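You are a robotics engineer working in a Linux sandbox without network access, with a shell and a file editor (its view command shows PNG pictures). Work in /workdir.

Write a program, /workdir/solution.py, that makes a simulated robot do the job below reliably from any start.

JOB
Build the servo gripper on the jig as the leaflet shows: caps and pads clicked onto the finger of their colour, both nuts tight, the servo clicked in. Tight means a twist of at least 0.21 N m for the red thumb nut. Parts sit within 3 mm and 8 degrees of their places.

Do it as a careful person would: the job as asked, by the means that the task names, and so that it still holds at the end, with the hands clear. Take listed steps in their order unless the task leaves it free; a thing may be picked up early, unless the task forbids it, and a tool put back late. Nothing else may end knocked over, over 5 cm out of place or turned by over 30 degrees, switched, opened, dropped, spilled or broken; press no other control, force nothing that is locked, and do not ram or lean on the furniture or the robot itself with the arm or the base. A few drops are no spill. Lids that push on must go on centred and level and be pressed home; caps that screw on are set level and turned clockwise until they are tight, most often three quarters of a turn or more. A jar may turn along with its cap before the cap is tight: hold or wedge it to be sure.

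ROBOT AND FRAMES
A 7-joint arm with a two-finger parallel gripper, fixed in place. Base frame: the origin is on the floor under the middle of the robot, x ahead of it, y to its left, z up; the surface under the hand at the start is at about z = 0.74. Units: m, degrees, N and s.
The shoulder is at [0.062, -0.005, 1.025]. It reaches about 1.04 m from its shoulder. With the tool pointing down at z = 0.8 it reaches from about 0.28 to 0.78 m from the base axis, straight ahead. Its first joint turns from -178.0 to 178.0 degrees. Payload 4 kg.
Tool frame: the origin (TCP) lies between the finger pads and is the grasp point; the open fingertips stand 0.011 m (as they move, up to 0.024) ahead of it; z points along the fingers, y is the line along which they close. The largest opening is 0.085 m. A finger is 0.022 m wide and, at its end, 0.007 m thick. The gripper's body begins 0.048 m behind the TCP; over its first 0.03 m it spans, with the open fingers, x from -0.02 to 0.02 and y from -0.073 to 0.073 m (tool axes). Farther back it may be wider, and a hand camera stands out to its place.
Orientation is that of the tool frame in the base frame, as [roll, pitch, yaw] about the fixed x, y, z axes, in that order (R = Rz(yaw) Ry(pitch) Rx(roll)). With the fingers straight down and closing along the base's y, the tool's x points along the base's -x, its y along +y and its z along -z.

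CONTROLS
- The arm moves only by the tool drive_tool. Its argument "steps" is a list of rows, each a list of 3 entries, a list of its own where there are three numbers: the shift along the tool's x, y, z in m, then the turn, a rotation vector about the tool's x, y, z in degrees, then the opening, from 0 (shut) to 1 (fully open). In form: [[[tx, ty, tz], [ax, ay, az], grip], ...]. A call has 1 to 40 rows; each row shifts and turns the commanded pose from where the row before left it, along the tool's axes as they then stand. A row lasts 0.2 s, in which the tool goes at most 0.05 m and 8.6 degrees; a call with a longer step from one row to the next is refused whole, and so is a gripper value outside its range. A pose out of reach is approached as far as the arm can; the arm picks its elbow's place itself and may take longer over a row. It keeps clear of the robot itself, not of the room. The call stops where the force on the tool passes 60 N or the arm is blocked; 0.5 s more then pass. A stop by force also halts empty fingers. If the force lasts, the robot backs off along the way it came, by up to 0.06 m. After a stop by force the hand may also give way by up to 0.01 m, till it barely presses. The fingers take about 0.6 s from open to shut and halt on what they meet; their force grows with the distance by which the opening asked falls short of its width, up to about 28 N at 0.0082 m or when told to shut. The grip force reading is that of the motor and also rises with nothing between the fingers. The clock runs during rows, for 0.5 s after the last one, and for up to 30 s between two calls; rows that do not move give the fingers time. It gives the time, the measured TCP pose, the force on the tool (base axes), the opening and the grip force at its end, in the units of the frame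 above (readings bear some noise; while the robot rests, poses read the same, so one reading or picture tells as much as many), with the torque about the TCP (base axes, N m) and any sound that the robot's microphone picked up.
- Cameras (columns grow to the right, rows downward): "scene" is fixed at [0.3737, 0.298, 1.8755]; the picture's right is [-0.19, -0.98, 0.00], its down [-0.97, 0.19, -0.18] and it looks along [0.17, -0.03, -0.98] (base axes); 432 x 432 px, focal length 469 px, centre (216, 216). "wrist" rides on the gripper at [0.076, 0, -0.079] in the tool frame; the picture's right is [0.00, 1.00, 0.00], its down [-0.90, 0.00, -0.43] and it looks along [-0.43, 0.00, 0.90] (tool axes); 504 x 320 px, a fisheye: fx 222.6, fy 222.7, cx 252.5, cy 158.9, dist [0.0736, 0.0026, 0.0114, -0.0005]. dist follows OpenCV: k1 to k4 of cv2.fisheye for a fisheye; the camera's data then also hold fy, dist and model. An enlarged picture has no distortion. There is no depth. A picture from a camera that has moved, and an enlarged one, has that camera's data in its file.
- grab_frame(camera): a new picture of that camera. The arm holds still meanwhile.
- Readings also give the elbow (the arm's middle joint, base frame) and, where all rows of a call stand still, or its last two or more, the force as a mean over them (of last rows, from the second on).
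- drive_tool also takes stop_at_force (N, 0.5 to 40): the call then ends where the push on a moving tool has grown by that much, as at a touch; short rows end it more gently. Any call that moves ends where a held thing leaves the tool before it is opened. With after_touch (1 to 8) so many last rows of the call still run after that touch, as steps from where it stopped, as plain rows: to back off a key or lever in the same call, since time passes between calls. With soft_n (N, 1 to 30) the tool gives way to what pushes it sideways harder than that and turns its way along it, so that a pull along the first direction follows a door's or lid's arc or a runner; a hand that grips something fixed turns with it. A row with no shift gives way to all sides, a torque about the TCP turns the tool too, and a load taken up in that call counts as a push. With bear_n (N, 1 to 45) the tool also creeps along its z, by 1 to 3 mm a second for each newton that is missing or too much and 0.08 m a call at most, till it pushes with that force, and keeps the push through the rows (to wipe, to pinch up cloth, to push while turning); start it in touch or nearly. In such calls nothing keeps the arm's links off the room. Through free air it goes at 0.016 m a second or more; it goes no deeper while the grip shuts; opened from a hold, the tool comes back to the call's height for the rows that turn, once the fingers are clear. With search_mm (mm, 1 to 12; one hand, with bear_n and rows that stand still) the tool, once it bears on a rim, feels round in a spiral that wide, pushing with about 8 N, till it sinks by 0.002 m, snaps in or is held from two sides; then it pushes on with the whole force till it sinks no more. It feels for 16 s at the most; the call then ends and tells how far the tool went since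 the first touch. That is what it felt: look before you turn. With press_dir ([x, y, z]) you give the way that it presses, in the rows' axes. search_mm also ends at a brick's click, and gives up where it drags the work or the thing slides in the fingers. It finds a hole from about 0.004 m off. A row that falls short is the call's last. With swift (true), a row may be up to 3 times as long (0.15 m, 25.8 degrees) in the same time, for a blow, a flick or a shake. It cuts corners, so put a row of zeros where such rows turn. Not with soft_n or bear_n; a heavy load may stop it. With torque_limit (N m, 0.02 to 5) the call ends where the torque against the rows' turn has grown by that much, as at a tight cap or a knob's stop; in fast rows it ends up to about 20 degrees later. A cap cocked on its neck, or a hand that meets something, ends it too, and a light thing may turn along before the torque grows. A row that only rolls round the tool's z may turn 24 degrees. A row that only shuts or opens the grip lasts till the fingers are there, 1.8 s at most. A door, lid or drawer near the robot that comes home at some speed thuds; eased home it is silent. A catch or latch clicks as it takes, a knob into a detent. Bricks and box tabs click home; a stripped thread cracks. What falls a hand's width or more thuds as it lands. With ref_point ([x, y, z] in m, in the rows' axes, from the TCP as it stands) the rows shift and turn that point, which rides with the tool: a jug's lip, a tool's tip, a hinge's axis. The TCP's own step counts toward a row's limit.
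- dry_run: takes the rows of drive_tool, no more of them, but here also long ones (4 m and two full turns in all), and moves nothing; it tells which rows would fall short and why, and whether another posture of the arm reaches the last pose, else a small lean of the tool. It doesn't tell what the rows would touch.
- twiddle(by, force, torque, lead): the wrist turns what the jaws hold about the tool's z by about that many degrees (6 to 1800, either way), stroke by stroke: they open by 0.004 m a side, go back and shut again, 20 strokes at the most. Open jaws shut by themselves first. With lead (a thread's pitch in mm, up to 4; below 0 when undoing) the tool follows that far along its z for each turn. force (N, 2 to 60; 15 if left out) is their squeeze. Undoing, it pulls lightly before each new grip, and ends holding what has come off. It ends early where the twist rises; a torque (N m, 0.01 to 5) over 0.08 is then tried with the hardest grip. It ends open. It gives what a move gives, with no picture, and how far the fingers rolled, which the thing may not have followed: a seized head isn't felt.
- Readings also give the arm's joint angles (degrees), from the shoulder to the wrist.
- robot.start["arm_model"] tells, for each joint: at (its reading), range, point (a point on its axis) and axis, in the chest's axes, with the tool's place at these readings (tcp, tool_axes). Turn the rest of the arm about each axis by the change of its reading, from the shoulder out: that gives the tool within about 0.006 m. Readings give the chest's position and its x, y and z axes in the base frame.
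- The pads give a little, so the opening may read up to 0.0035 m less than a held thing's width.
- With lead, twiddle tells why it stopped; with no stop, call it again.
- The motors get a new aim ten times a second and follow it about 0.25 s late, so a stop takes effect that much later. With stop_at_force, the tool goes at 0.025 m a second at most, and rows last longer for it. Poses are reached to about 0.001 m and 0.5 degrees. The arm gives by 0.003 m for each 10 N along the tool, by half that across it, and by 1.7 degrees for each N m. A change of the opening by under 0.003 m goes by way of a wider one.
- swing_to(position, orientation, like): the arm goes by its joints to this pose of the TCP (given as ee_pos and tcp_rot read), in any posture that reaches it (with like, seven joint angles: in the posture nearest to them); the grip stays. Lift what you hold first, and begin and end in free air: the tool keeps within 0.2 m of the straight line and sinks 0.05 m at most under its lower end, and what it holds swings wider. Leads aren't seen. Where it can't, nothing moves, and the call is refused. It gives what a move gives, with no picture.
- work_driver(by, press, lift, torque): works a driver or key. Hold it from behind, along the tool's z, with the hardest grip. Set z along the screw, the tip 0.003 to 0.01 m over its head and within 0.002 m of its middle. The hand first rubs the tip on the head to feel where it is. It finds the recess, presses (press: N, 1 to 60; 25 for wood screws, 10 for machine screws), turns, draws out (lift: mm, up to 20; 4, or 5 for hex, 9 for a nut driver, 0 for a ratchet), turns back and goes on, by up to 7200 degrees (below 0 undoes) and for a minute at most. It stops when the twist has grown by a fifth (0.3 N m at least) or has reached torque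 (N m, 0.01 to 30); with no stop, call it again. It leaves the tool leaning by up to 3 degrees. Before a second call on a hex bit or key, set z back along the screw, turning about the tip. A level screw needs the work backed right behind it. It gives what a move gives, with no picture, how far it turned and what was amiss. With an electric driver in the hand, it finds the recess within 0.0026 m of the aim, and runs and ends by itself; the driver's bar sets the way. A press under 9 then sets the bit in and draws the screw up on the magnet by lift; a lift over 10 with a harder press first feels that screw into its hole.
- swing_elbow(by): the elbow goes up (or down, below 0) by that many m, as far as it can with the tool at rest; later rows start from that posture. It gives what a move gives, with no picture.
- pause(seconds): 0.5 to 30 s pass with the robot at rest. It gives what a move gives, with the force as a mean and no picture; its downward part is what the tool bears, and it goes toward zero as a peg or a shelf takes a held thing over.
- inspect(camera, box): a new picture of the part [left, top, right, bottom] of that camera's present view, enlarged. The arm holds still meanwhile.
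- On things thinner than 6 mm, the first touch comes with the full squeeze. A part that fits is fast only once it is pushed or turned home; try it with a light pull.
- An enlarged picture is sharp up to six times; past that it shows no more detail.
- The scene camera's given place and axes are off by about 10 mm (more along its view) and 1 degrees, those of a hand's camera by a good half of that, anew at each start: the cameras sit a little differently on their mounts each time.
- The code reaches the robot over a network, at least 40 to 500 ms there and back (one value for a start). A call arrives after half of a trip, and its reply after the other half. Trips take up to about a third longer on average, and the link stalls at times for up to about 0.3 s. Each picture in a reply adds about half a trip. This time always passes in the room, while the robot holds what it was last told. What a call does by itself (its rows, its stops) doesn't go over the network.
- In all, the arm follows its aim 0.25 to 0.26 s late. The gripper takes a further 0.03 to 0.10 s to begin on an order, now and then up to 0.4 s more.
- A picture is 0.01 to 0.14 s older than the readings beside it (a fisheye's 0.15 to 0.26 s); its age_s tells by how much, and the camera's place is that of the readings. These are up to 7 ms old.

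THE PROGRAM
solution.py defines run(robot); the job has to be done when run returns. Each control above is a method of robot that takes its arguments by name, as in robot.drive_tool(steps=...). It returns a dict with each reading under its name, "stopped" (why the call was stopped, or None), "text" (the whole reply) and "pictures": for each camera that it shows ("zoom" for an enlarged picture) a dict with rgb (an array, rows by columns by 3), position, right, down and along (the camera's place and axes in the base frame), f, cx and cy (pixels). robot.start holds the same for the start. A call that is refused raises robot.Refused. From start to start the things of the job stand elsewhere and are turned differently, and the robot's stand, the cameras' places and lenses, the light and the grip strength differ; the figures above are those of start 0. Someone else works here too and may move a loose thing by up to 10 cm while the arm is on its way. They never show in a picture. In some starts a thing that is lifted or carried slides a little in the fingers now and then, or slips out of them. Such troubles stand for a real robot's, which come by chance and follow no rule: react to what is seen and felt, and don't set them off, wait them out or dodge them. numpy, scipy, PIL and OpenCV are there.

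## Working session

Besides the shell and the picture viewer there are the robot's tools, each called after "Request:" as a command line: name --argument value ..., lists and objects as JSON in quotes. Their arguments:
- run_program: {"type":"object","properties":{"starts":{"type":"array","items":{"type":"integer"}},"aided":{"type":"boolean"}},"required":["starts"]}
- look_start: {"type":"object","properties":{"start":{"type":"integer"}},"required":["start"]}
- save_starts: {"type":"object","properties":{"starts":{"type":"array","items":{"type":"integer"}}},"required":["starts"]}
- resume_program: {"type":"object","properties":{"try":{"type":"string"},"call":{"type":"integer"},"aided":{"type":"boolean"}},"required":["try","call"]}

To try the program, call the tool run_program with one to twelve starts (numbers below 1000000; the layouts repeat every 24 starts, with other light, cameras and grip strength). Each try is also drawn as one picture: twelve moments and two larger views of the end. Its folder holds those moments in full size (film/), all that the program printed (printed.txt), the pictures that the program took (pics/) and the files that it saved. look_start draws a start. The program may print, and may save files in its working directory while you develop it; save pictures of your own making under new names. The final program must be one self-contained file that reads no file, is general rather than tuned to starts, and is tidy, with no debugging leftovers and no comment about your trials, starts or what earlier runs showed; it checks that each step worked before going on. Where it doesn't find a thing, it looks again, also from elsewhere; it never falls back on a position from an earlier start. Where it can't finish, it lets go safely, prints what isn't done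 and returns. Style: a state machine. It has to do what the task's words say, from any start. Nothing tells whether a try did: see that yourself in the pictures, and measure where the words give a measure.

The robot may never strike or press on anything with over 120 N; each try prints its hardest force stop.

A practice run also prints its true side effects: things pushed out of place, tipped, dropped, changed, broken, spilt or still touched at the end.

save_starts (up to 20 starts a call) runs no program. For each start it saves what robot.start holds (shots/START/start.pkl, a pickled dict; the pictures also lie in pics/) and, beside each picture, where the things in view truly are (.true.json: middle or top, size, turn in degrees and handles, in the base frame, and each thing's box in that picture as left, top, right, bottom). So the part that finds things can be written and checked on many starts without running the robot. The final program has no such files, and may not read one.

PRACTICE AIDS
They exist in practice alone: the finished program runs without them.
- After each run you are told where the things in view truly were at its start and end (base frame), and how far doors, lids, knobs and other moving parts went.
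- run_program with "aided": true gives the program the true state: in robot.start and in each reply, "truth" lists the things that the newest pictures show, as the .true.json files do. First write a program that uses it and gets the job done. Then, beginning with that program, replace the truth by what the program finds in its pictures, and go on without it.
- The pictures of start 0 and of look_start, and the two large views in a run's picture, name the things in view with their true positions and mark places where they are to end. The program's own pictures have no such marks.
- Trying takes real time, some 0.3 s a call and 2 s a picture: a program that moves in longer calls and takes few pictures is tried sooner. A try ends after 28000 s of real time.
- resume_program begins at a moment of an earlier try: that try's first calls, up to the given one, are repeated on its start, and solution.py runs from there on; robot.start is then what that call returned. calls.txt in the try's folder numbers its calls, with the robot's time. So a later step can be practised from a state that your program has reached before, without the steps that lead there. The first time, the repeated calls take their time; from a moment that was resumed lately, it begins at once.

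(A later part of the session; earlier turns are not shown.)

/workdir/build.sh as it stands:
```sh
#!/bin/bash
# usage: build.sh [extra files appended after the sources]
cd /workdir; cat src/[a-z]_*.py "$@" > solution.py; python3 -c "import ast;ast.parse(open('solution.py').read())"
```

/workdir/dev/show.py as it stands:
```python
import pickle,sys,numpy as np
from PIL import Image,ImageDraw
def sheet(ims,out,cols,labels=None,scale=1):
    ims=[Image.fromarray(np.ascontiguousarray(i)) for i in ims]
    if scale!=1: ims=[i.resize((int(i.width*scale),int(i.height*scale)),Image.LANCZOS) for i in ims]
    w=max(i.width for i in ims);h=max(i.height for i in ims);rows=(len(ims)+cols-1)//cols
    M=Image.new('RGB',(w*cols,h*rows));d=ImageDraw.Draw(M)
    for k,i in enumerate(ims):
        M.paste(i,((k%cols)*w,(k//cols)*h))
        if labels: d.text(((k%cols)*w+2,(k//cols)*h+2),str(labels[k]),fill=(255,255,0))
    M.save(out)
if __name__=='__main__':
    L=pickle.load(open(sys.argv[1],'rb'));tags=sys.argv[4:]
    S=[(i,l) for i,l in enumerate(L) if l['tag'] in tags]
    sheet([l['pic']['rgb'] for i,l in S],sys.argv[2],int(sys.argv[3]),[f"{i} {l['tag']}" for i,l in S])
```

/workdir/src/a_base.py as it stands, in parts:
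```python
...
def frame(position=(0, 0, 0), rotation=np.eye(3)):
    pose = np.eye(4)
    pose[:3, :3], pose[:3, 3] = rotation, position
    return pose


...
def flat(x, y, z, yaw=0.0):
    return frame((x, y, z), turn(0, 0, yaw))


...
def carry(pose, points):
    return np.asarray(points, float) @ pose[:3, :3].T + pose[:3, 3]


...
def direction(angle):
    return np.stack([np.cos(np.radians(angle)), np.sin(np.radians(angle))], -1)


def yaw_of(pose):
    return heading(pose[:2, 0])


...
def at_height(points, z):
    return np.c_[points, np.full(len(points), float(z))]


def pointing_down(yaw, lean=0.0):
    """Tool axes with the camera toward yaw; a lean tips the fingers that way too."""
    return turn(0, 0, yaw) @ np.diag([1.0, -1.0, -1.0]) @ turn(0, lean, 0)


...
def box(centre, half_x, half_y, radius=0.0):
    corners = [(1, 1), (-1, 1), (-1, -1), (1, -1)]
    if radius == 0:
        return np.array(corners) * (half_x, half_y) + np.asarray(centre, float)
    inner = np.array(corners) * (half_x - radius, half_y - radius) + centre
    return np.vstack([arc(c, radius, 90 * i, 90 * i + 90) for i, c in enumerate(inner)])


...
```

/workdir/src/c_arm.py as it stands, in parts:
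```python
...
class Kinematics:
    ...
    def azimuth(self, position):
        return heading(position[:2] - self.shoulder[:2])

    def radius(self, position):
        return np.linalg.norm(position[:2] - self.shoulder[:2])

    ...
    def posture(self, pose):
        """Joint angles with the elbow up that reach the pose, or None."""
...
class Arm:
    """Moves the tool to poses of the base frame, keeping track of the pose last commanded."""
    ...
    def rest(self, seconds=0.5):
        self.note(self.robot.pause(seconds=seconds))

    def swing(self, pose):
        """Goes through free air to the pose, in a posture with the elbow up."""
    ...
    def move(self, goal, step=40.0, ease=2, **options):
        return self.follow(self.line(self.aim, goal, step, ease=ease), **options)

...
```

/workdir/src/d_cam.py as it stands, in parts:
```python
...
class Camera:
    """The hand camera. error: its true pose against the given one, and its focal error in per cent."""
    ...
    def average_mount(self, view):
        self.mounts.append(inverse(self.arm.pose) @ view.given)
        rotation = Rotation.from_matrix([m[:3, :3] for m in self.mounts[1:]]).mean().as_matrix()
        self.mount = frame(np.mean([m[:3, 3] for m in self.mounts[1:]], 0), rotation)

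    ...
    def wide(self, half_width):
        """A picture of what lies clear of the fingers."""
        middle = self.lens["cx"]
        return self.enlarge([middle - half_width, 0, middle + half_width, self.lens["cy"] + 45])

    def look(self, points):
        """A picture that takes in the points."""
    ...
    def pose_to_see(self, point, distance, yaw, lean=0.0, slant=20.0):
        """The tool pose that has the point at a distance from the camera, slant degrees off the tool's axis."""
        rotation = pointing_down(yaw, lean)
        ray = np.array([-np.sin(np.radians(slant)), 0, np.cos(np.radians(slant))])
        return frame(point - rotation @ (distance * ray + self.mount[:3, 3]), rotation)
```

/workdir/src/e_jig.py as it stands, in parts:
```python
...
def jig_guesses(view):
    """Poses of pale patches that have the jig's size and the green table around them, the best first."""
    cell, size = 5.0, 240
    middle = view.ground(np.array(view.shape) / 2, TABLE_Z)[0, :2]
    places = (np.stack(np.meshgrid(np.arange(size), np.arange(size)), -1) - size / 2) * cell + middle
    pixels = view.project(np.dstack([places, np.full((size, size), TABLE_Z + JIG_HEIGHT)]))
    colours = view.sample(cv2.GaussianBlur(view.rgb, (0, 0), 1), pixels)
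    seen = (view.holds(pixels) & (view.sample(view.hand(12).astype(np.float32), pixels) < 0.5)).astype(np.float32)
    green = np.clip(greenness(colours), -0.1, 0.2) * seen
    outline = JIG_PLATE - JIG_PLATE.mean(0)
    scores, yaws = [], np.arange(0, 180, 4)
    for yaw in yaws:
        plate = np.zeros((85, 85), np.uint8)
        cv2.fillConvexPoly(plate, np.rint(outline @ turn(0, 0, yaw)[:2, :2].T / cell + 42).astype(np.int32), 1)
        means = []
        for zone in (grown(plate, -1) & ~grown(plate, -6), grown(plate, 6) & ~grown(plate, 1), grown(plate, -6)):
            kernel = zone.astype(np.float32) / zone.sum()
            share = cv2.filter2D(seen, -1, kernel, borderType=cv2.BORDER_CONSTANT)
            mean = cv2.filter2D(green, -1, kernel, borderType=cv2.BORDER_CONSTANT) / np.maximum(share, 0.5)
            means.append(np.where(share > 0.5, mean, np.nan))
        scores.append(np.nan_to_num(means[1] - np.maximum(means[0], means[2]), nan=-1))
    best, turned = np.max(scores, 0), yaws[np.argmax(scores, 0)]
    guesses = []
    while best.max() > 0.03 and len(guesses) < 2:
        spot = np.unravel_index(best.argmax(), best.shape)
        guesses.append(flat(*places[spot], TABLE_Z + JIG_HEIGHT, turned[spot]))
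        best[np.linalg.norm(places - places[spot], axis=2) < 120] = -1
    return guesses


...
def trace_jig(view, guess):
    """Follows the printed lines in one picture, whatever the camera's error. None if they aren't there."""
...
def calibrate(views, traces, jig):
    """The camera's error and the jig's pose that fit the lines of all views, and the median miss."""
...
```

View /workdir/tmp/a.png

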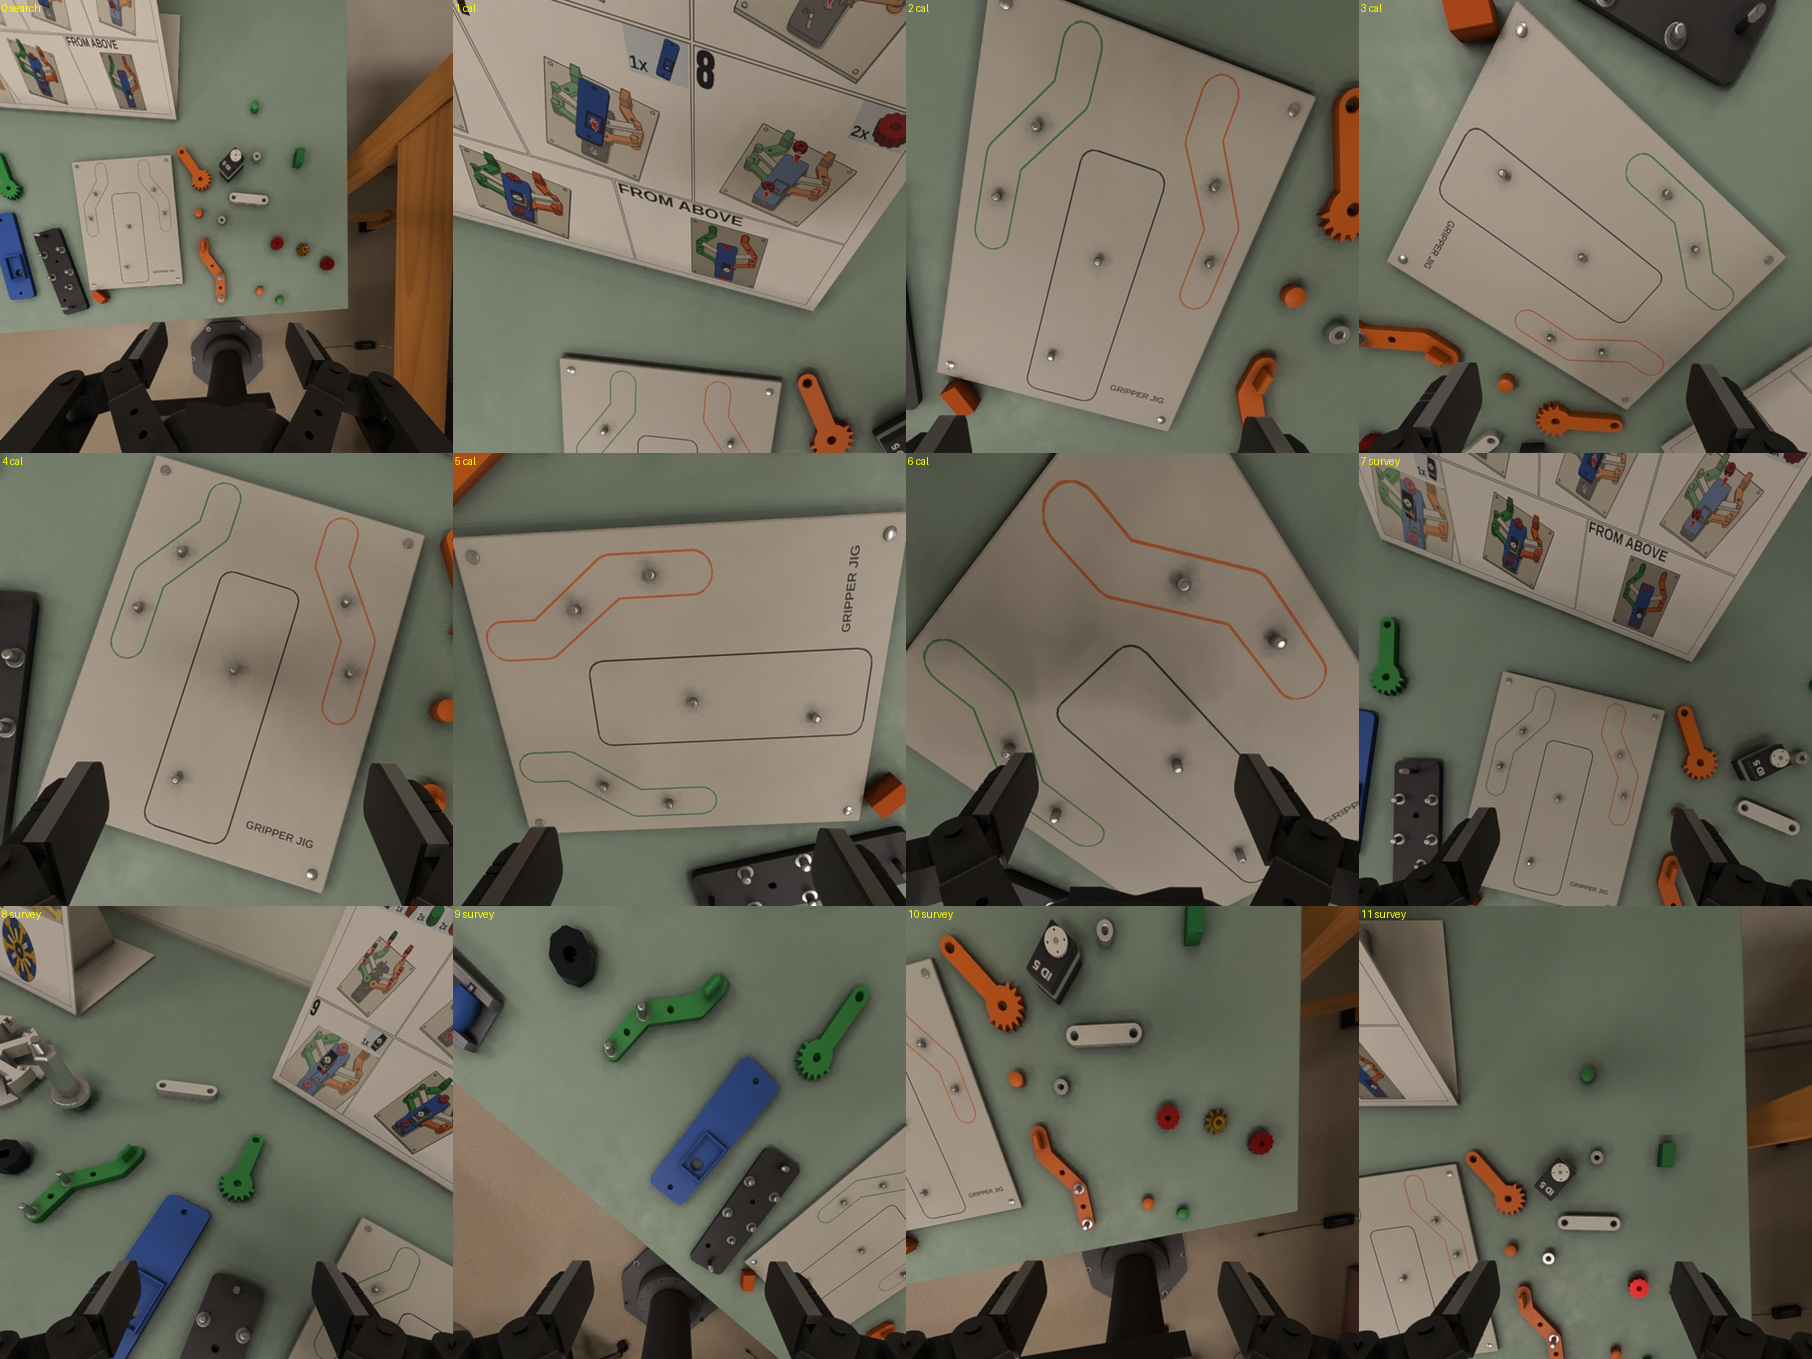

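View /workdir/tmp/b.png

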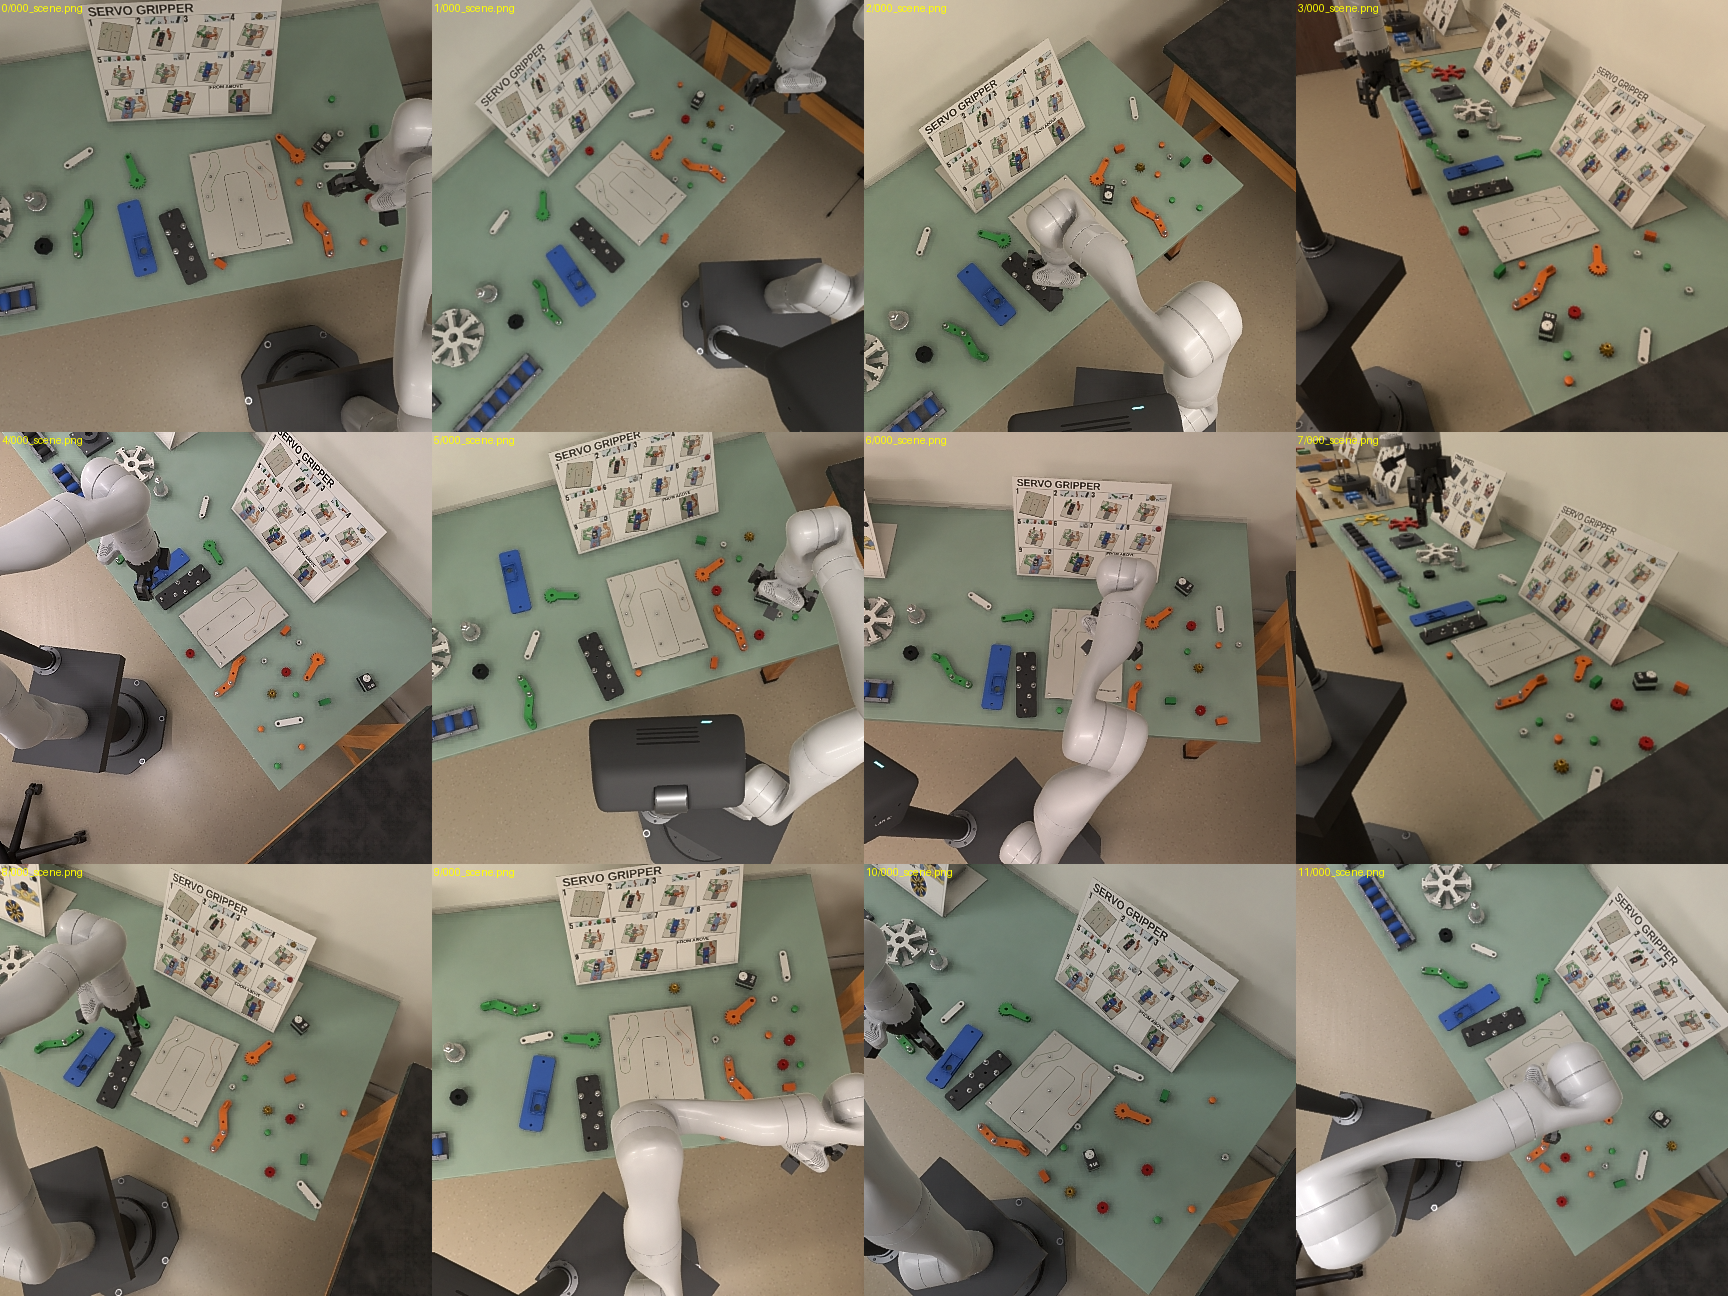

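```bash
cd /workdir && python3 - <<'E'
import re
s=open('src/e_jig.py').read()
s=s.replace("while best.max() > 0.03 and len(guesses) < 2:","while best.max() > 0.03 and len(guesses) < 4:")
open('src/e_jig.py','w').write(s)
E
cat > dev/collect.py <<'E'


import pickle,time
def run(robot):
    t0=time.time();log=[]
    ins=robot.inspect
    class R:
        start=robot.start;Refused=robot.Refused
        def __getattr__(s,n): return getattr(robot,n)
        def inspect(s,**k):
            o=ins(**k);log.append(dict(pic=o['pictures']['zoom'],pose=arm.pose,gap=arm.gap,tag=tag));return o
    rb=R();arm=Arm(rb);cam=Camera(rb,arm);M=arm.model;az0=M.azimuth(arm.pose[:3,3]);tag='search'
    def say(s): print(s,arm.joints,round(time.time()-t0,1),arm.text.split('\n')[0][:60])
    def dump(): pickle.dump(dict(log=log,error=cam.error,mount=cam.mount,jig=jig,start={k:v for k,v in robot.start.items()}),open('log.pkl','wb'))
    jig=None
    for da in (0,45,-45,90,-90):
        az=az0+da;T=frame(np.r_[M.shoulder[:2]+400*direction(az),1040],pointing_down(az,15))
        ok=arm.swing(T) if da==0 else arm.move(T)
        say(f'search {ok}');tag='search';v=cam.wide(190)
        for g in jig_guesses(v):
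            if M.radius(g[:3,3])>750: continue
            if g[:2,1]@direction(M.azimuth(g[:3,3]))<0: g=g@flat(0,0,0,180)
            a=M.azimuth(g[:3,3]);print('guess',g[:3,3],yaw_of(g),a,M.radius(g[:3,3]));tag='check'
            v=cam.look(carry(g,at_height(box((0,0),110,140),0)))
            for gg in (g,g@flat(0,0,0,180)):
                tr=trace_jig(v,gg@flat(0,-30,0))
                if tr: jig=flat(*tr[0][:2,3],748,yaw_of(tr[0]));break
            if jig is not None: break
        if jig is not None: break
    if jig is None: dump();return
    views,traces=[],[];tag='cal'
    C=carry(jig,(0,30,0));a=M.azimuth(C)
    for tw,lean,d,sl,c,h in ((0,28,290,15,30,125),(105,0,260,20,20,125),(0,0,280,25,30,125),(-105,0,260,20,20,125),(-60,0,160,25,50,75)):
        T=cam.pose_to_see(carry(jig,(0,c,0)),d,a+tw,lean,sl)
        if M.posture(T) is None: print('no posture',tw,lean);continue
        r=arm.move(T,ease=3);arm.rest();say(f'cal {r}')
        v=cam.look(carry(jig,at_height(box((0,c),min(h,95),h),0)));cam.average_mount(v)
        tr=trace_jig(v,jig);print('  trace',None if tr is None else (len(tr[1][0]),tr[1][3]),round(v.focal))
        if tr: views.append(v);traces.append(tr[1])
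        if len(views)>=3:
            cam.error,jig,miss=calibrate(views,traces,jig)
            print('CAL',cam.error.round(2),jig[:3,3].round(2),round(yaw_of(jig),2),round(miss,3),cam.mount[:3,3].round(2))
    tag='survey'
    for x,y in ((0,150),(-300,180),(-280,-50),(260,-50),(280,180)):
        P=carry(jig,(x,y,-8));a=M.azimuth(P);lean=np.clip((M.radius(P)-400)/12,0,28)
        T=cam.pose_to_see(P,390,a,lean,10)
        T[:3,3]=np.r_[M.shoulder[:2]+np.clip(M.radius(T[:3,3]),300,640)*direction(a),1030]
        r=arm.move(T);arm.rest();say(f'survey {lean:.0f} {r} {M.posture(T) is not None}');cam.wide(160)
    dump()
E
./build.sh dev/collect.py
```

```text
(no output)
```

Request:
run_program --starts '[1,2,3,4,5,6]'

```text
start 1: the program ran to its end; ended at 64 s after 33 calls; force stops 0; side effects: none; picture: runs/008_start1/film.png
truly, at the start (base frame, m): black palm plate middle [0.225, 0.515, 0.759], turned -47.0 degrees; orange finger middle [0.444, 0.188, 0.754], turned -45.0 degrees; orange gear arm middle [0.52, 0.311, 0.745], turned -63.0 degrees; white link middle [0.647, 0.372, 0.745], turned 101.0 degrees; green finger middle [0.067, 0.655, 0.754], turned -43.0 degrees; green gear arm middle [0.348, 0.681, 0.745], turned -153.0 degrees; white link middle [0.304, 0.805, 0.745], turned 146.0 degrees; brass pinion middle [0.599, 0.153, 0.749], turned 61.0 degrees; blue cover plate middle [0.14, 0.591, 0.747], turned -56.0 degrees; metal spacer middle [0.417, 0.277, 0.746], turned -51.0 degrees; metal spacer middle [0.583, 0.089, 0.746], turned 131.0 degrees; orange retaining cap middle [0.654, 0.115, 0.747], turned -90.0 degrees; orange fingertip pad middle [0.234, 0.317, 0.75], turned -111.0 degrees; green retaining cap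 middle [0.396, 0.232, 0.747], turned -109.0 degrees; green retaining cap middle [0.542, 0.178, 0.747], turned 143.0 degrees; green fingertip pad middle [0.515, 0.142, 0.75], turned -19.0 degrees
truly, at the end (base frame, m): black palm plate middle [0.225, 0.515, 0.759], turned -47.0 degrees; orange finger middle [0.444, 0.188, 0.754], turned -45.0 degrees; orange gear arm middle [0.52, 0.311, 0.745], turned -63.0 degrees; white link middle [0.647, 0.372, 0.745], turned 101.0 degrees; green finger middle [0.067, 0.655, 0.754], turned -43.0 degrees; green gear arm middle [0.348, 0.681, 0.745], turned -153.0 degrees; white link middle [0.304, 0.805, 0.745], turned 146.0 degrees; brass pinion middle [0.599, 0.153, 0.749], turned 61.0 degrees; blue cover plate middle [0.14, 0.591, 0.747], turned -56.0 degrees; metal spacer middle [0.417, 0.277, 0.746], turned -51.0 degrees; orange retaining cap middle [0.745, 0.243, 0.747], turned 88.0 degrees; orange retaining cap middle [0.654, 0.115, 0.747], turned -90.0 degrees; orange fingertip pad middle [0.234, 0.317, 0.75], turned -111.0 degrees; green retaining cap middle [0.396, 0.232, 0.747], turned -109.0 degrees; green retaining cap middle [0.542, 0.178, 0.747], turned 143.0 degrees; green fingertip pad middle [0.515, 0.142, 0.75], turned -19.0 degrees
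search True [  0.9   3.4  -7.6 106.4   0.8  55.   -0.6] 5.4 clock: 8.2
guess [386.9997592  421.14823547 748.        ] -44.0 52.18021287095998 533.1221073946202
cal None [ 38.2  13.1 -16.1 126.8  17.8  13.5 -17.4] 21.0 clock: 16.4
  trace (231, np.int64(231)) 520
cal None [ 26.   45.9 -52.2  81.2  37.   70.9  75.5] 27.8 clock: 22.8
  trace (231, np.int64(231)) 384
cal None [ 39.5  44.4 -25.7  67.7  18.9  71.8 -12.3] 35.0 clock: 29.3
  trace (231, np.int64(231)) 534
CAL [ 6.23  2.61  5.81 -0.29 -0.01  0.42 -0.55] [363.74 392.5  748.14] -45.1 0.046 [ 77.01  -0.45 -79.96]
cal None [  50.    34.2   -0.9   84.5    0.6   61.1 -103.8] 42.0 clock: 35.8
  trace (231, np.int64(231)) 420
CAL [ 6.32  2.79  4.92 -0.27 -0.01  0.37 -0.15] [363.79 392.36 747.95] -45.05 0.066 [ 76.91  -0.21 -79.94]
cal None [ 46.   45.9 -11.   83.7  10.1  51.3 -68.2] 47.6 clock: 40.7
  trace (201, np.int64(201)) 319
CAL [ 6.78  2.17  4.4  -0.38 -0.1   0.37  0.16] [363.78 392.38 747.63] -45.08 0.072 [ 76.79  -0.23 -79.97]
survey 20 None True [ 28.8  20.5 -30.2  91.1  15.6  51.4 -13. ] 54.8 clock: 46.2
survey 28 None True [ 51.8  28.3 -33.4  84.3  24.9  45.2 -18.7] 60.9 clock: 50.5
survey 13 None True [ 53.4  20.1 -40.4  91.8  17.1  60.1 -14.9] 66.2 clock: 54.4
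survey 7 None True [  7.6  14.9 -17.2  93.4   5.3  65.5  -5.1] 72.8 clock: 59.9
survey 26 None True [ 14.5  20.9 -17.8  90.4  10.9  44.6  -8.9] 77.7 clock: 63.8

start 2: the program ran to its end; ended at 60 s after 33 calls; force stops 0; side effects: none; picture: runs/008_start2/film.png
truly, at the start (base frame, m): black palm plate middle [0.372, 0.352, 0.759], turned -38.0 degrees; orange finger middle [0.585, 0.048, 0.754], turned -63.0 degrees; orange gear arm middle [0.711, 0.19, 0.745], turned -45.0 degrees; white link middle [0.94, 0.107, 0.745], turned 11.0 degrees; green finger middle [0.2, 0.503, 0.754], turned 163.0 degrees; green gear arm middle [0.482, 0.469, 0.745], turned -78.0 degrees; white link middle [0.457, 0.66, 0.745], turned -8.0 degrees; brass pinion middle [0.738, 0.079, 0.749], turned 136.0 degrees; blue cover plate middle [0.328, 0.468, 0.747], turned -42.0 degrees; metal spacer middle [0.684, 0.124, 0.746], turned 19.0 degrees; metal spacer middle [0.78, -0.006, 0.746], turned 141.0 degrees; orange retaining cap middle [0.719, 0.029, 0.747], turned -90.0 degrees; orange retaining cap middle [0.818, 0.019, 0.747], turned -92.0 degrees; orange fingertip pad middle [0.792, 0.144, 0.75], turned -153.0 degrees; green retaining cap middle [0.641, -0.015, 0.747], turned 39.0 degrees; green retaining cap middle [0.623, -0.092, 0.747], turned -62.0 degrees
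truly, at the end (base frame, m): black palm plate middle [0.372, 0.352, 0.759], turned -38.0 degrees; orange finger middle [0.585, 0.048, 0.754], turned -63.0 degrees; orange gear arm middle [0.711, 0.19, 0.745], turned -45.0 degrees; white link middle [0.94, 0.107, 0.745], turned 11.0 degrees; green finger middle [0.2, 0.503, 0.754], turned 163.0 degrees; green gear arm middle [0.482, 0.469, 0.745], turned -78.0 degrees; white link middle [0.457, 0.66, 0.745], turned -8.0 degrees; brass pinion middle [0.738, 0.079, 0.749], turned 136.0 degrees; blue cover plate middle [0.328, 0.468, 0.747], turned -42.0 degrees; metal spacer middle [0.684, 0.124, 0.746], turned 19.0 degrees; metal spacer middle [0.78, -0.006, 0.746], turned 141.0 degrees; orange retaining cap middle [0.719, 0.029, 0.747], turned -90.0 degrees; orange retaining cap middle [0.818, 0.019, 0.747], turned -92.0 degrees; orange fingertip pad middle [0.792, 0.144, 0.75], turned -153.0 degrees; green retaining cap middle [0.623, -0.092, 0.747], turned -62.0 degrees; green fingertip pad middle [0.764, -0.05, 0.75], turned -130.0 degrees
search True [ 43.2   3.4  -0.5 106.3   0.   55.5   0.4] 5.1 clock: 7.7
guess [515.44273773 267.58515846 748.        ] -40.00000000000002 30.435409450834744 528.2328126737992
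cal None [ 32.6  11.9   3.4 127.6  -5.2  12.7   5.5] 19.7 clock: 14.8
  trace (231, np.int64(231)) 477
cal None [ 12.3  39.6 -33.3  81.9  22.8  65.1  85.9] 26.9 clock: 20.9
  trace (227, np.int64(227)) 439
cal None [26.6 41.9 -6.6 68.4  4.5 69.9 -3. ] 33.8 clock: 26.9
  trace (231, np.int64(231)) 484
CAL [ -1.3   -2.16 -11.1    0.32   0.37  -0.    -0.07] [505.03 250.9  748.1 ] -44.94 0.045 [ 76.71  -0.14 -80.06]
cal None [ 40.1  36.4  19.4  81.9 -12.7  63.7 -93.6] 41.9 clock: 33.2
  trace (228, np.int64(228)) 388
CAL [ -1.19  -2.05 -10.94   0.34   0.37  -0.05  -0.06] [505.04 250.8  747.97] -44.9 0.049 [ 7.675e+01  6.000e-02 -8.010e+01]
cal None [ 35.2  46.5   6.5  81.2  -5.9  52.8 -57.1] 48.5 clock: 37.9
  trace (170, np.int64(170)) 431
CAL [ -0.91  -1.81 -11.01   0.38   0.31  -0.02  -0.07] [505.04 250.82 748.06] -44.95 0.05 [ 76.73   0.14 -80.06]
survey 21 None True [26.8 18.2 -8.4 91.9  4.3 48.7 -3.7] 54.9 clock: 43.0
survey 24 None True [ 45.6  20.2 -17.7  91.3   9.7  45.4  -8. ] 59.7 clock: 47.0
survey 5 None True [ 46.7  14.9 -21.   93.7   6.4  67.   -6. ] 64.5 clock: 50.6
survey 16 None True [ 7.7 16.   6.1 93.  -2.3 55.1  1.9] 70.3 clock: 55.7
survey 28 None True [14.7 27.6  2.2 79.6 -1.2 45.1  0.8] 75.5 clock: 59.3

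start 3: the program ran to its end; ended at 53 s after 33 calls; force stops 0; side effects: none; picture: runs/008_start3/film.png
truly, at the start (base frame, m): black palm plate middle [0.237, 0.512, 0.759], turned -48.0 degrees; orange finger middle [0.494, 0.238, 0.754], turned -34.0 degrees; orange gear arm middle [0.609, 0.369, 0.745], turned 80.0 degrees; white link middle [0.741, 0.177, 0.745], turned -87.0 degrees; green finger middle [0.028, 0.651, 0.754], turned 77.0 degrees; green gear arm middle [0.305, 0.736, 0.745], turned 70.0 degrees; white link middle [0.209, 0.809, 0.745], turned 11.0 degrees; brass pinion middle [0.674, 0.142, 0.749], turned -155.0 degrees; blue cover plate middle [0.168, 0.614, 0.747], turned -43.0 degrees; metal spacer middle [0.814, 0.351, 0.746], turned -45.0 degrees; metal spacer middle [0.691, 0.422, 0.746], turned 163.0 degrees; orange retaining cap middle [0.445, 0.289, 0.747], turned -147.0 degrees; orange retaining cap middle [0.622, 0.053, 0.747], turned 50.0 degrees; orange fingertip pad middle [0.712, 0.492, 0.75], turned -91.0 degrees; green retaining cap middle [0.763, 0.405, 0.747], turned -106.0 degrees; green retaining cap middle [0.606, 0.102, 0.747], turned -114.0 degrees
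truly, at the end (base frame, m): black palm plate middle [0.237, 0.512, 0.759], turned -48.0 degrees; orange finger middle [0.494, 0.238, 0.754], turned -34.0 degrees; orange gear arm middle [0.609, 0.369, 0.745], turned 80.0 degrees; white link middle [0.741, 0.177, 0.745], turned -87.0 degrees; green finger middle [0.028, 0.651, 0.754], turned 77.0 degrees; green gear arm middle [0.305, 0.736, 0.745], turned 70.0 degrees; white link middle [0.209, 0.809, 0.745], turned 11.0 degrees; brass pinion middle [0.674, 0.142, 0.749], turned -155.0 degrees; blue cover plate middle [0.168, 0.614, 0.747], turned -43.0 degrees; metal spacer middle [0.814, 0.351, 0.746], turned -45.0 degrees; metal spacer middle [0.691, 0.422, 0.746], turned 163.0 degrees; orange retaining cap middle [0.445, 0.289, 0.747], turned -147.0 degrees; orange retaining cap middle [0.622, 0.053, 0.747], turned 50.0 degrees; orange fingertip pad middle [0.712, 0.492, 0.75], turned -91.0 degrees; green retaining cap middle [0.763, 0.405, 0.747], turned -106.0 degrees; green retaining cap middle [0.606, 0.102, 0.747], turned -114.0 degrees
search True [ 96.4   3.1   0.3 106.6  -0.3  55.2   0.5] 3.6 clock: 5.0
guess [428.48019177 448.58458641 748.        ] -44.0 50.59797809890448 580.6627384746296
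cal None [ 60.6  16.8  12.4 120.5 -15.9  15.7  15.7] 18.0 clock: 12.5
  trace (227, np.int64(227)) 530
cal None [ 43.7  42.  -16.1  71.6  11.7  67.9  95.5] 24.4 clock: 18.2
  trace (226, np.int64(226)) 387
cal None [54.5 48.2  8.9 55.4 -6.7 77.   3.8] 31.3 clock: 23.8
  trace (223, np.int64(223)) 544
CAL [-3.17 -1.56  5.87  0.05 -0.12  0.02 -0.15] [399.28 428.55 748.68] -45.13 0.061 [ 77.19  -0.25 -79.87]
cal None [ 68.2  43.2  35.   73.2 -24.7  71.  -86.6] 38.6 clock: 29.5
  trace (231, np.int64(231)) 427
CAL [-3.16 -1.17  5.55  0.12 -0.11  0.04 -0.  ] [399.33 428.55 748.65] -45.14 0.066 [ 77.02  -0.32 -79.86]
cal None [ 62.4  51.7  21.3  72.  -19.   59.9 -48.3] 44.5 clock: 33.6
  trace (201, np.int64(201)) 318
CAL [-3.34 -1.67  5.45  0.04 -0.07  0.01  0.11] [399.33 428.53 748.45] -45.11 0.07 [ 76.92  -0.3  -79.91]
survey 25 None True [56.5 18.8  8.8 92.1 -4.9 44.5  4.1] 50.9 clock: 38.2
survey 28 None True [72.8 27.5  2.2 79.7 -1.9 45.   1.4] 55.4 clock: 41.7
survey 17 None True [78.3 16.2 -1.7 93.1  0.7 53.6 -0.8] 59.3 clock: 44.8
survey 11 None True [42.3 14.9 24.9 94.4 -7.9 61.3  7.6] 64.7 clock: 49.4
survey 28 None True [ 43.5  23.4  22.3  87.8 -14.6  43.2  11.4] 69.0 clock: 52.3

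start 4: the program ran to its end; ended at 54 s after 33 calls; force stops 0; side effects: none; picture: runs/008_start4/film.png
truly, at the start (base frame, m): black palm plate middle [0.322, 0.455, 0.759], turned -45.0 degrees; orange finger middle [0.501, 0.19, 0.754], turned -44.0 degrees; orange gear arm middle [0.745, 0.251, 0.745], turned -141.0 degrees; white link middle [0.686, 0.077, 0.745], turned -163.0 degrees; green finger middle [0.148, 0.565, 0.754], turned -28.0 degrees; green gear arm middle [0.405, 0.589, 0.745], turned 152.0 degrees; white link middle [0.351, 0.745, 0.745], turned -95.0 degrees; brass pinion middle [0.63, 0.152, 0.749], turned 139.0 degrees; blue cover plate middle [0.249, 0.501, 0.747], turned -42.0 degrees; metal spacer middle [0.598, 0.247, 0.746], turned -53.0 degrees; metal spacer middle [0.697, 0.316, 0.746], turned 42.0 degrees; orange retaining cap middle [0.727, 0.012, 0.747], turned -36.0 degrees; orange fingertip pad middle [0.653, 0.348, 0.75], turned 146.0 degrees; green retaining cap middle [0.7, 0.158, 0.747], turned -144.0 degrees; green retaining cap middle [0.662, -0.049, 0.747], turned 68.0 degrees; green fingertip pad middle [0.784, 0.146, 0.75], turned 115.0 degrees
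truly, at the end (base frame, m): black palm plate middle [0.322, 0.455, 0.759], turned -45.0 degrees; orange finger middle [0.501, 0.19, 0.754], turned -44.0 degrees; orange gear arm middle [0.745, 0.251, 0.745], turned -141.0 degrees; white link middle [0.686, 0.077, 0.745], turned -163.0 degrees; green finger middle [0.148, 0.565, 0.754], turned -28.0 degrees; green gear arm middle [0.405, 0.589, 0.745], turned 152.0 degrees; white link middle [0.351, 0.745, 0.745], turned -95.0 degrees; brass pinion middle [0.63, 0.152, 0.749], turned 139.0 degrees; blue cover plate middle [0.249, 0.501, 0.747], turned -42.0 degrees; metal spacer middle [0.598, 0.247, 0.746], turned -53.0 degrees; metal spacer middle [0.697, 0.316, 0.746], turned 42.0 degrees; orange retaining cap middle [0.727, 0.012, 0.747], turned -36.0 degrees; orange fingertip pad middle [0.653, 0.348, 0.75], turned 146.0 degrees; green retaining cap middle [0.7, 0.158, 0.747], turned -144.0 degrees; green retaining cap middle [0.662, -0.049, 0.747], turned 68.0 degrees; green fingertip pad middle [0.784, 0.146, 0.75], turned 115.0 degrees
search True [ 59.5   3.3   2.6 106.4  -0.6  55.4   0.9] 4.5 clock: 7.0
guess [490.46125155 373.61563946 748.        ] -44.0 40.947600036749385 569.9139038231021
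cal None [ 43.4  16.2   3.3 121.3  -4.5  14.6   4.5] 19.6 clock: 13.6
  trace (222, np.int64(222)) 545
cal None [ 26.4  43.3 -29.7  73.1  21.2  68.9  88.9] 26.5 clock: 19.3
  trace (227, np.int64(227)) 429
cal None [38.7 47.3 -4.5 57.6  3.2 75.3 -1.7] 32.6 clock: 24.9
  trace (220, np.int64(220)) 560
CAL [ 1.18 -2.41  3.65  0.3  -0.46 -0.02 -0.38] [470.73 357.47 748.69] -45.21 0.062 [ 7.732e+01 -4.000e-02 -7.997e+01]
cal None [ 50.5  40.8  19.9  73.3 -13.9  68.1 -94. ] 39.3 clock: 30.6
  trace (231, np.int64(231)) 389
CAL [ 1.28 -2.48  3.02  0.29 -0.47 -0.05 -0.1 ] [470.76 357.45 748.5 ] -45.19 0.063 [ 77.2   -0.15 -80.01]
cal None [ 46.   50.5   7.6  72.   -6.7  57.9 -56.6] 44.9 clock: 34.7
  trace (194, np.int64(194)) 347
CAL [ 1.31 -2.9   2.35  0.22 -0.47 -0.07  0.25] [470.76 357.45 748.21] -45.18 0.064 [ 77.19  -0.17 -79.98]
survey 25 None True [37.  19.4 -6.9 91.   4.4 45.4 -3.8] 50.9 clock: 39.2
survey 28 None True [ 56.8  25.5 -12.1  84.1   8.8  43.1  -6.6] 56.3 clock: 43.0
survey 13 None True [ 58.3  16.2 -16.6  92.5   5.9  59.6  -5. ] 60.4 clock: 46.2
survey 15 None True [20.  15.3  8.  93.2 -2.7 56.9  2.4] 66.4 clock: 51.0
survey 28 None True [25.  27.1  6.4 80.5 -5.1 44.6  3.7] 70.7 clock: 54.2

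start 5: the program ran to its end; ended at 53 s after 33 calls; force stops 0; side effects: none; picture: runs/008_start5/film.png
truly, at the start (base frame, m): black palm plate middle [0.183, 0.471, 0.759], turned -36.0 degrees; orange finger middle [0.442, 0.219, 0.754], turned -45.0 degrees; orange gear arm middle [0.566, 0.341, 0.745], turned -50.0 degrees; white link middle [0.631, 0.153, 0.745], turned 35.0 degrees; green finger middle [0.008, 0.591, 0.754], turned 152.0 degrees; green gear arm middle [0.305, 0.668, 0.745], turned 143.0 degrees; white link middle [0.145, 0.66, 0.745], turned 11.0 degrees; brass pinion middle [0.713, 0.291, 0.749], turned 37.0 degrees; blue cover plate middle [0.279, 0.801, 0.747], turned 134.0 degrees; metal spacer middle [0.54, 0.117, 0.746], turned -132.0 degrees; metal spacer middle [0.654, 0.344, 0.746], turned -121.0 degrees; orange retaining cap middle [0.213, 0.374, 0.747], turned -44.0 degrees; orange retaining cap middle [0.708, 0.176, 0.747], turned -5.0 degrees; orange fingertip pad middle [0.332, 0.212, 0.75], turned -70.0 degrees; green retaining cap middle [0.636, 0.287, 0.747], turned 166.0 degrees; green retaining cap middle [0.553, 0.077, 0.747], turned -157.0 degrees
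truly, at the end (base frame, m): black palm plate middle [0.183, 0.471, 0.759], turned -36.0 degrees; orange finger middle [0.442, 0.219, 0.754], turned -45.0 degrees; orange gear arm middle [0.566, 0.341, 0.745], turned -50.0 degrees; white link middle [0.631, 0.153, 0.745], turned 35.0 degrees; green finger middle [0.008, 0.591, 0.754], turned 152.0 degrees; green gear arm middle [0.305, 0.668, 0.745], turned 143.0 degrees; white link middle [0.145, 0.66, 0.745], turned 11.0 degrees; brass pinion middle [0.713, 0.291, 0.749], turned 37.0 degrees; blue cover plate middle [0.279, 0.801, 0.747], turned 134.0 degrees; metal spacer middle [0.54, 0.117, 0.746], turned -132.0 degrees; metal spacer middle [0.654, 0.344, 0.746], turned -121.0 degrees; orange retaining cap middle [0.213, 0.374, 0.747], turned -44.0 degrees; orange retaining cap middle [0.708, 0.176, 0.747], turned -5.0 degrees; orange fingertip pad middle [0.332, 0.212, 0.75], turned -70.0 degrees; green retaining cap middle [0.636, 0.287, 0.747], turned 166.0 degrees; green fingertip pad middle [0.634, 0.405, 0.75], turned 15.0 degrees
search True [ 15.4   3.5  -5.8 106.2   0.7  55.3  -0.6] 5.2 clock: 7.9
guess [385.10006636 414.08054973 748.        ] -44.0 51.854711059829285 526.5053152938918
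cal None [ 42.5  12.2 -11.2 127.5  12.2  12.8 -11.8] 19.6 clock: 14.4
  trace (231, np.int64(231)) 524
cal None [ 26.7  44.6 -50.2  82.1  35.2  69.6  76.4] 26.5 clock: 19.7
  trace (226, np.int64(231)) 385
cal None [ 40.2  43.8 -24.   68.2  17.1  71.4 -11.1] 33.3 clock: 25.1
  trace (231, np.int64(231)) 534
CAL [ 4.88  3.24 -9.28 -0.19  0.3   0.08 -0.13] [363.42 391.9  748.36] -44.8 0.053 [ 76.62  -0.23 -79.97]
cal None [  50.9   34.1    0.8   84.6   -0.6   61.2 -102.3] 41.6 clock: 30.8
  trace (227, np.int64(227)) 454
CAL [ 4.85  3.63 -9.3  -0.12  0.33  0.08 -0.02] [363.57 391.87 748.09] -44.8 0.062 [ 7.678e+01 -5.000e-02 -7.991e+01]
cal None [ 47.   45.7  -9.4  83.7   8.8  51.4 -67. ] 47.7 clock: 34.7
  trace (186, np.int64(186)) 352
CAL [ 5.07  2.77 -9.29 -0.26  0.29  0.07  0.08] [363.55 391.87 747.78] -44.8 0.068 [ 7.668e+01  7.000e-02 -7.994e+01]
survey 20 None True [ 31.2  19.8 -26.6  91.5  13.3  50.8 -10.9] 53.3 clock: 39.1
survey 28 None True [ 52.5  27.8 -32.3  84.7  24.   45.1 -17.9] 58.1 clock: 42.5
survey 13 None True [ 54.   19.9 -39.3  91.9  16.4  60.2 -14. ] 62.1 clock: 45.4
survey 7 None True [ 10.9  14.5 -12.8  93.5   4.1  65.4  -3.9] 67.4 clock: 49.9
survey 26 None True [ 17.   20.3 -14.1  90.9   8.4  44.1  -6.8] 71.3 clock: 52.6

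start 6: the program ran to its end; ended at 55 s after 33 calls; force stops 0; side effects: none; picture: runs/008_start6/film.png
truly, at the start (base frame, m): black palm plate middle [0.309, 0.35, 0.759], turned -39.0 degrees; orange finger middle [0.479, 0.118, 0.754], turned -83.0 degrees; orange gear arm middle [0.723, 0.247, 0.745], turned -30.0 degrees; white link middle [0.853, 0.13, 0.745], turned -132.0 degrees; green finger middle [0.179, 0.517, 0.754], turned 25.0 degrees; green gear arm middle [0.419, 0.519, 0.745], turned -9.0 degrees; white link middle [0.369, 0.636, 0.745], turned 103.0 degrees; brass pinion middle [0.698, 0.067, 0.749], turned 99.0 degrees; blue cover plate middle [0.261, 0.422, 0.747], turned -47.0 degrees; metal spacer middle [0.834, 0.04, 0.746], turned 120.0 degrees; metal spacer middle [0.62, 0.224, 0.746], turned -145.0 degrees; orange retaining cap middle [0.575, 0.18, 0.747], turned 124.0 degrees; orange retaining cap middle [0.791, 0.077, 0.747], turned 128.0 degrees; orange fingertip pad middle [0.634, -0.078, 0.75], turned 57.0 degrees; green retaining cap middle [0.329, 0.233, 0.747], turned -128.0 degrees; green retaining cap middle [0.71, 0.122, 0.747], turned -175.0 degrees
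truly, at the end (base frame, m): black palm plate middle [0.309, 0.35, 0.759], turned -39.0 degrees; orange finger middle [0.479, 0.118, 0.754], turned -83.0 degrees; orange gear arm middle [0.723, 0.247, 0.745], turned -30.0 degrees; white link middle [0.853, 0.13, 0.745], turned -132.0 degrees; green finger middle [0.179, 0.517, 0.754], turned 25.0 degrees; green gear arm middle [0.419, 0.519, 0.745], turned -9.0 degrees; white link middle [0.369, 0.636, 0.745], turned 103.0 degrees; brass pinion middle [0.698, 0.067, 0.749], turned 99.0 degrees; blue cover plate middle [0.261, 0.422, 0.747], turned -47.0 degrees; metal spacer middle [0.834, 0.04, 0.746], turned 120.0 degrees; metal spacer middle [0.62, 0.224, 0.746], turned -145.0 degrees; orange retaining cap middle [0.575, 0.18, 0.747], turned 124.0 degrees; orange retaining cap middle [0.791, 0.077, 0.747], turned 128.0 degrees; orange fingertip pad middle [0.634, -0.078, 0.75], turned 57.0 degrees; green retaining cap middle [0.329, 0.233, 0.747], turned -128.0 degrees; green retaining cap middle [0.71, 0.122, 0.747], turned -175.0 degrees
search True [ 22.2   3.4  -4.7 106.2   0.6  55.4  -0.3] 5.2 clock: 7.9
guess [484.97685408 307.51466429 748.        ] -44.0 35.87726271733747 524.3617726436593
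cal None [ 29.7  11.3  -6.4 128.4   6.4  12.5  -6. ] 19.5 clock: 14.2
  trace (229, np.int64(229)) 506
cal None [ 13.1  41.  -41.7  83.6  28.7  66.3  81.2] 26.6 clock: 19.8
  trace (222, np.int64(222)) 432
cal None [ 28.1  41.7 -14.2  70.   10.   69.7  -6.6] 33.3 clock: 25.3
  trace (229, np.int64(229)) 512
CAL [-0.92 -5.92 14.86  0.06  0.17  0.23 -0.49] [470.15 285.83 748.12] -44.76 0.049 [ 76.73   0.25 -79.9 ]
cal None [ 41.   34.9  12.1  83.8  -7.9  62.2 -96.6] 41.7 clock: 31.2
  trace (231, np.int64(231)) 348
CAL [-0.84 -5.87 14.07  0.08  0.15  0.25 -0.15] [470.19 285.87 748.01] -44.78 0.054 [ 76.85   0.24 -79.88]
cal None [ 36.5  45.6   0.2  83.2  -0.3  51.5 -60.9] 48.0 clock: 35.3
  trace (185, np.int64(185)) 335
CAL [-0.96 -6.1  13.97  0.04  0.18  0.22 -0.07] [470.19 285.86 747.9 ] -44.75 0.051 [ 76.9   0.3 -79.9]
survey 21 None True [ 24.6  18.7 -17.3  91.7   8.8  50.1  -7.6] 54.4 clock: 39.8
survey 25 None True [ 44.7  21.8 -25.3  90.5  15.4  45.2 -12.2] 59.2 clock: 43.3
survey 7 None True [ 45.4  16.1 -29.7  93.5   9.4  65.8  -8.9] 62.9 clock: 46.2
survey 14 None True [ 5.3 15.5 -1.8 93.1  0.7 57.8 -0.4] 68.9 clock: 51.1
survey 28 None True [13.  24.5 -4.8 85.1  3.4 42.6 -2.7] 73.4 clock: 54.3
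```

```bash
cd /workdir && python3 - <<'E'
import pickle,sys
sys.path.insert(0,'dev')
from show import sheet
ims=[];lab=[]
for s in range(1,7):
    L=pickle.load(open(f'runs/008_start{s}/log.pkl','rb'))
    for i,l in enumerate(L['log']):
        if l['tag']=='survey': ims.append(l['pic']['rgb']);lab.append(f'{s}/{i}')
sheet(ims[:15],'tmp/a.png',5,lab[:15],0.78)
sheet(ims[15:],'tmp/b.png',5,lab[15:],0.78)
E
```

```text
(no output)
```

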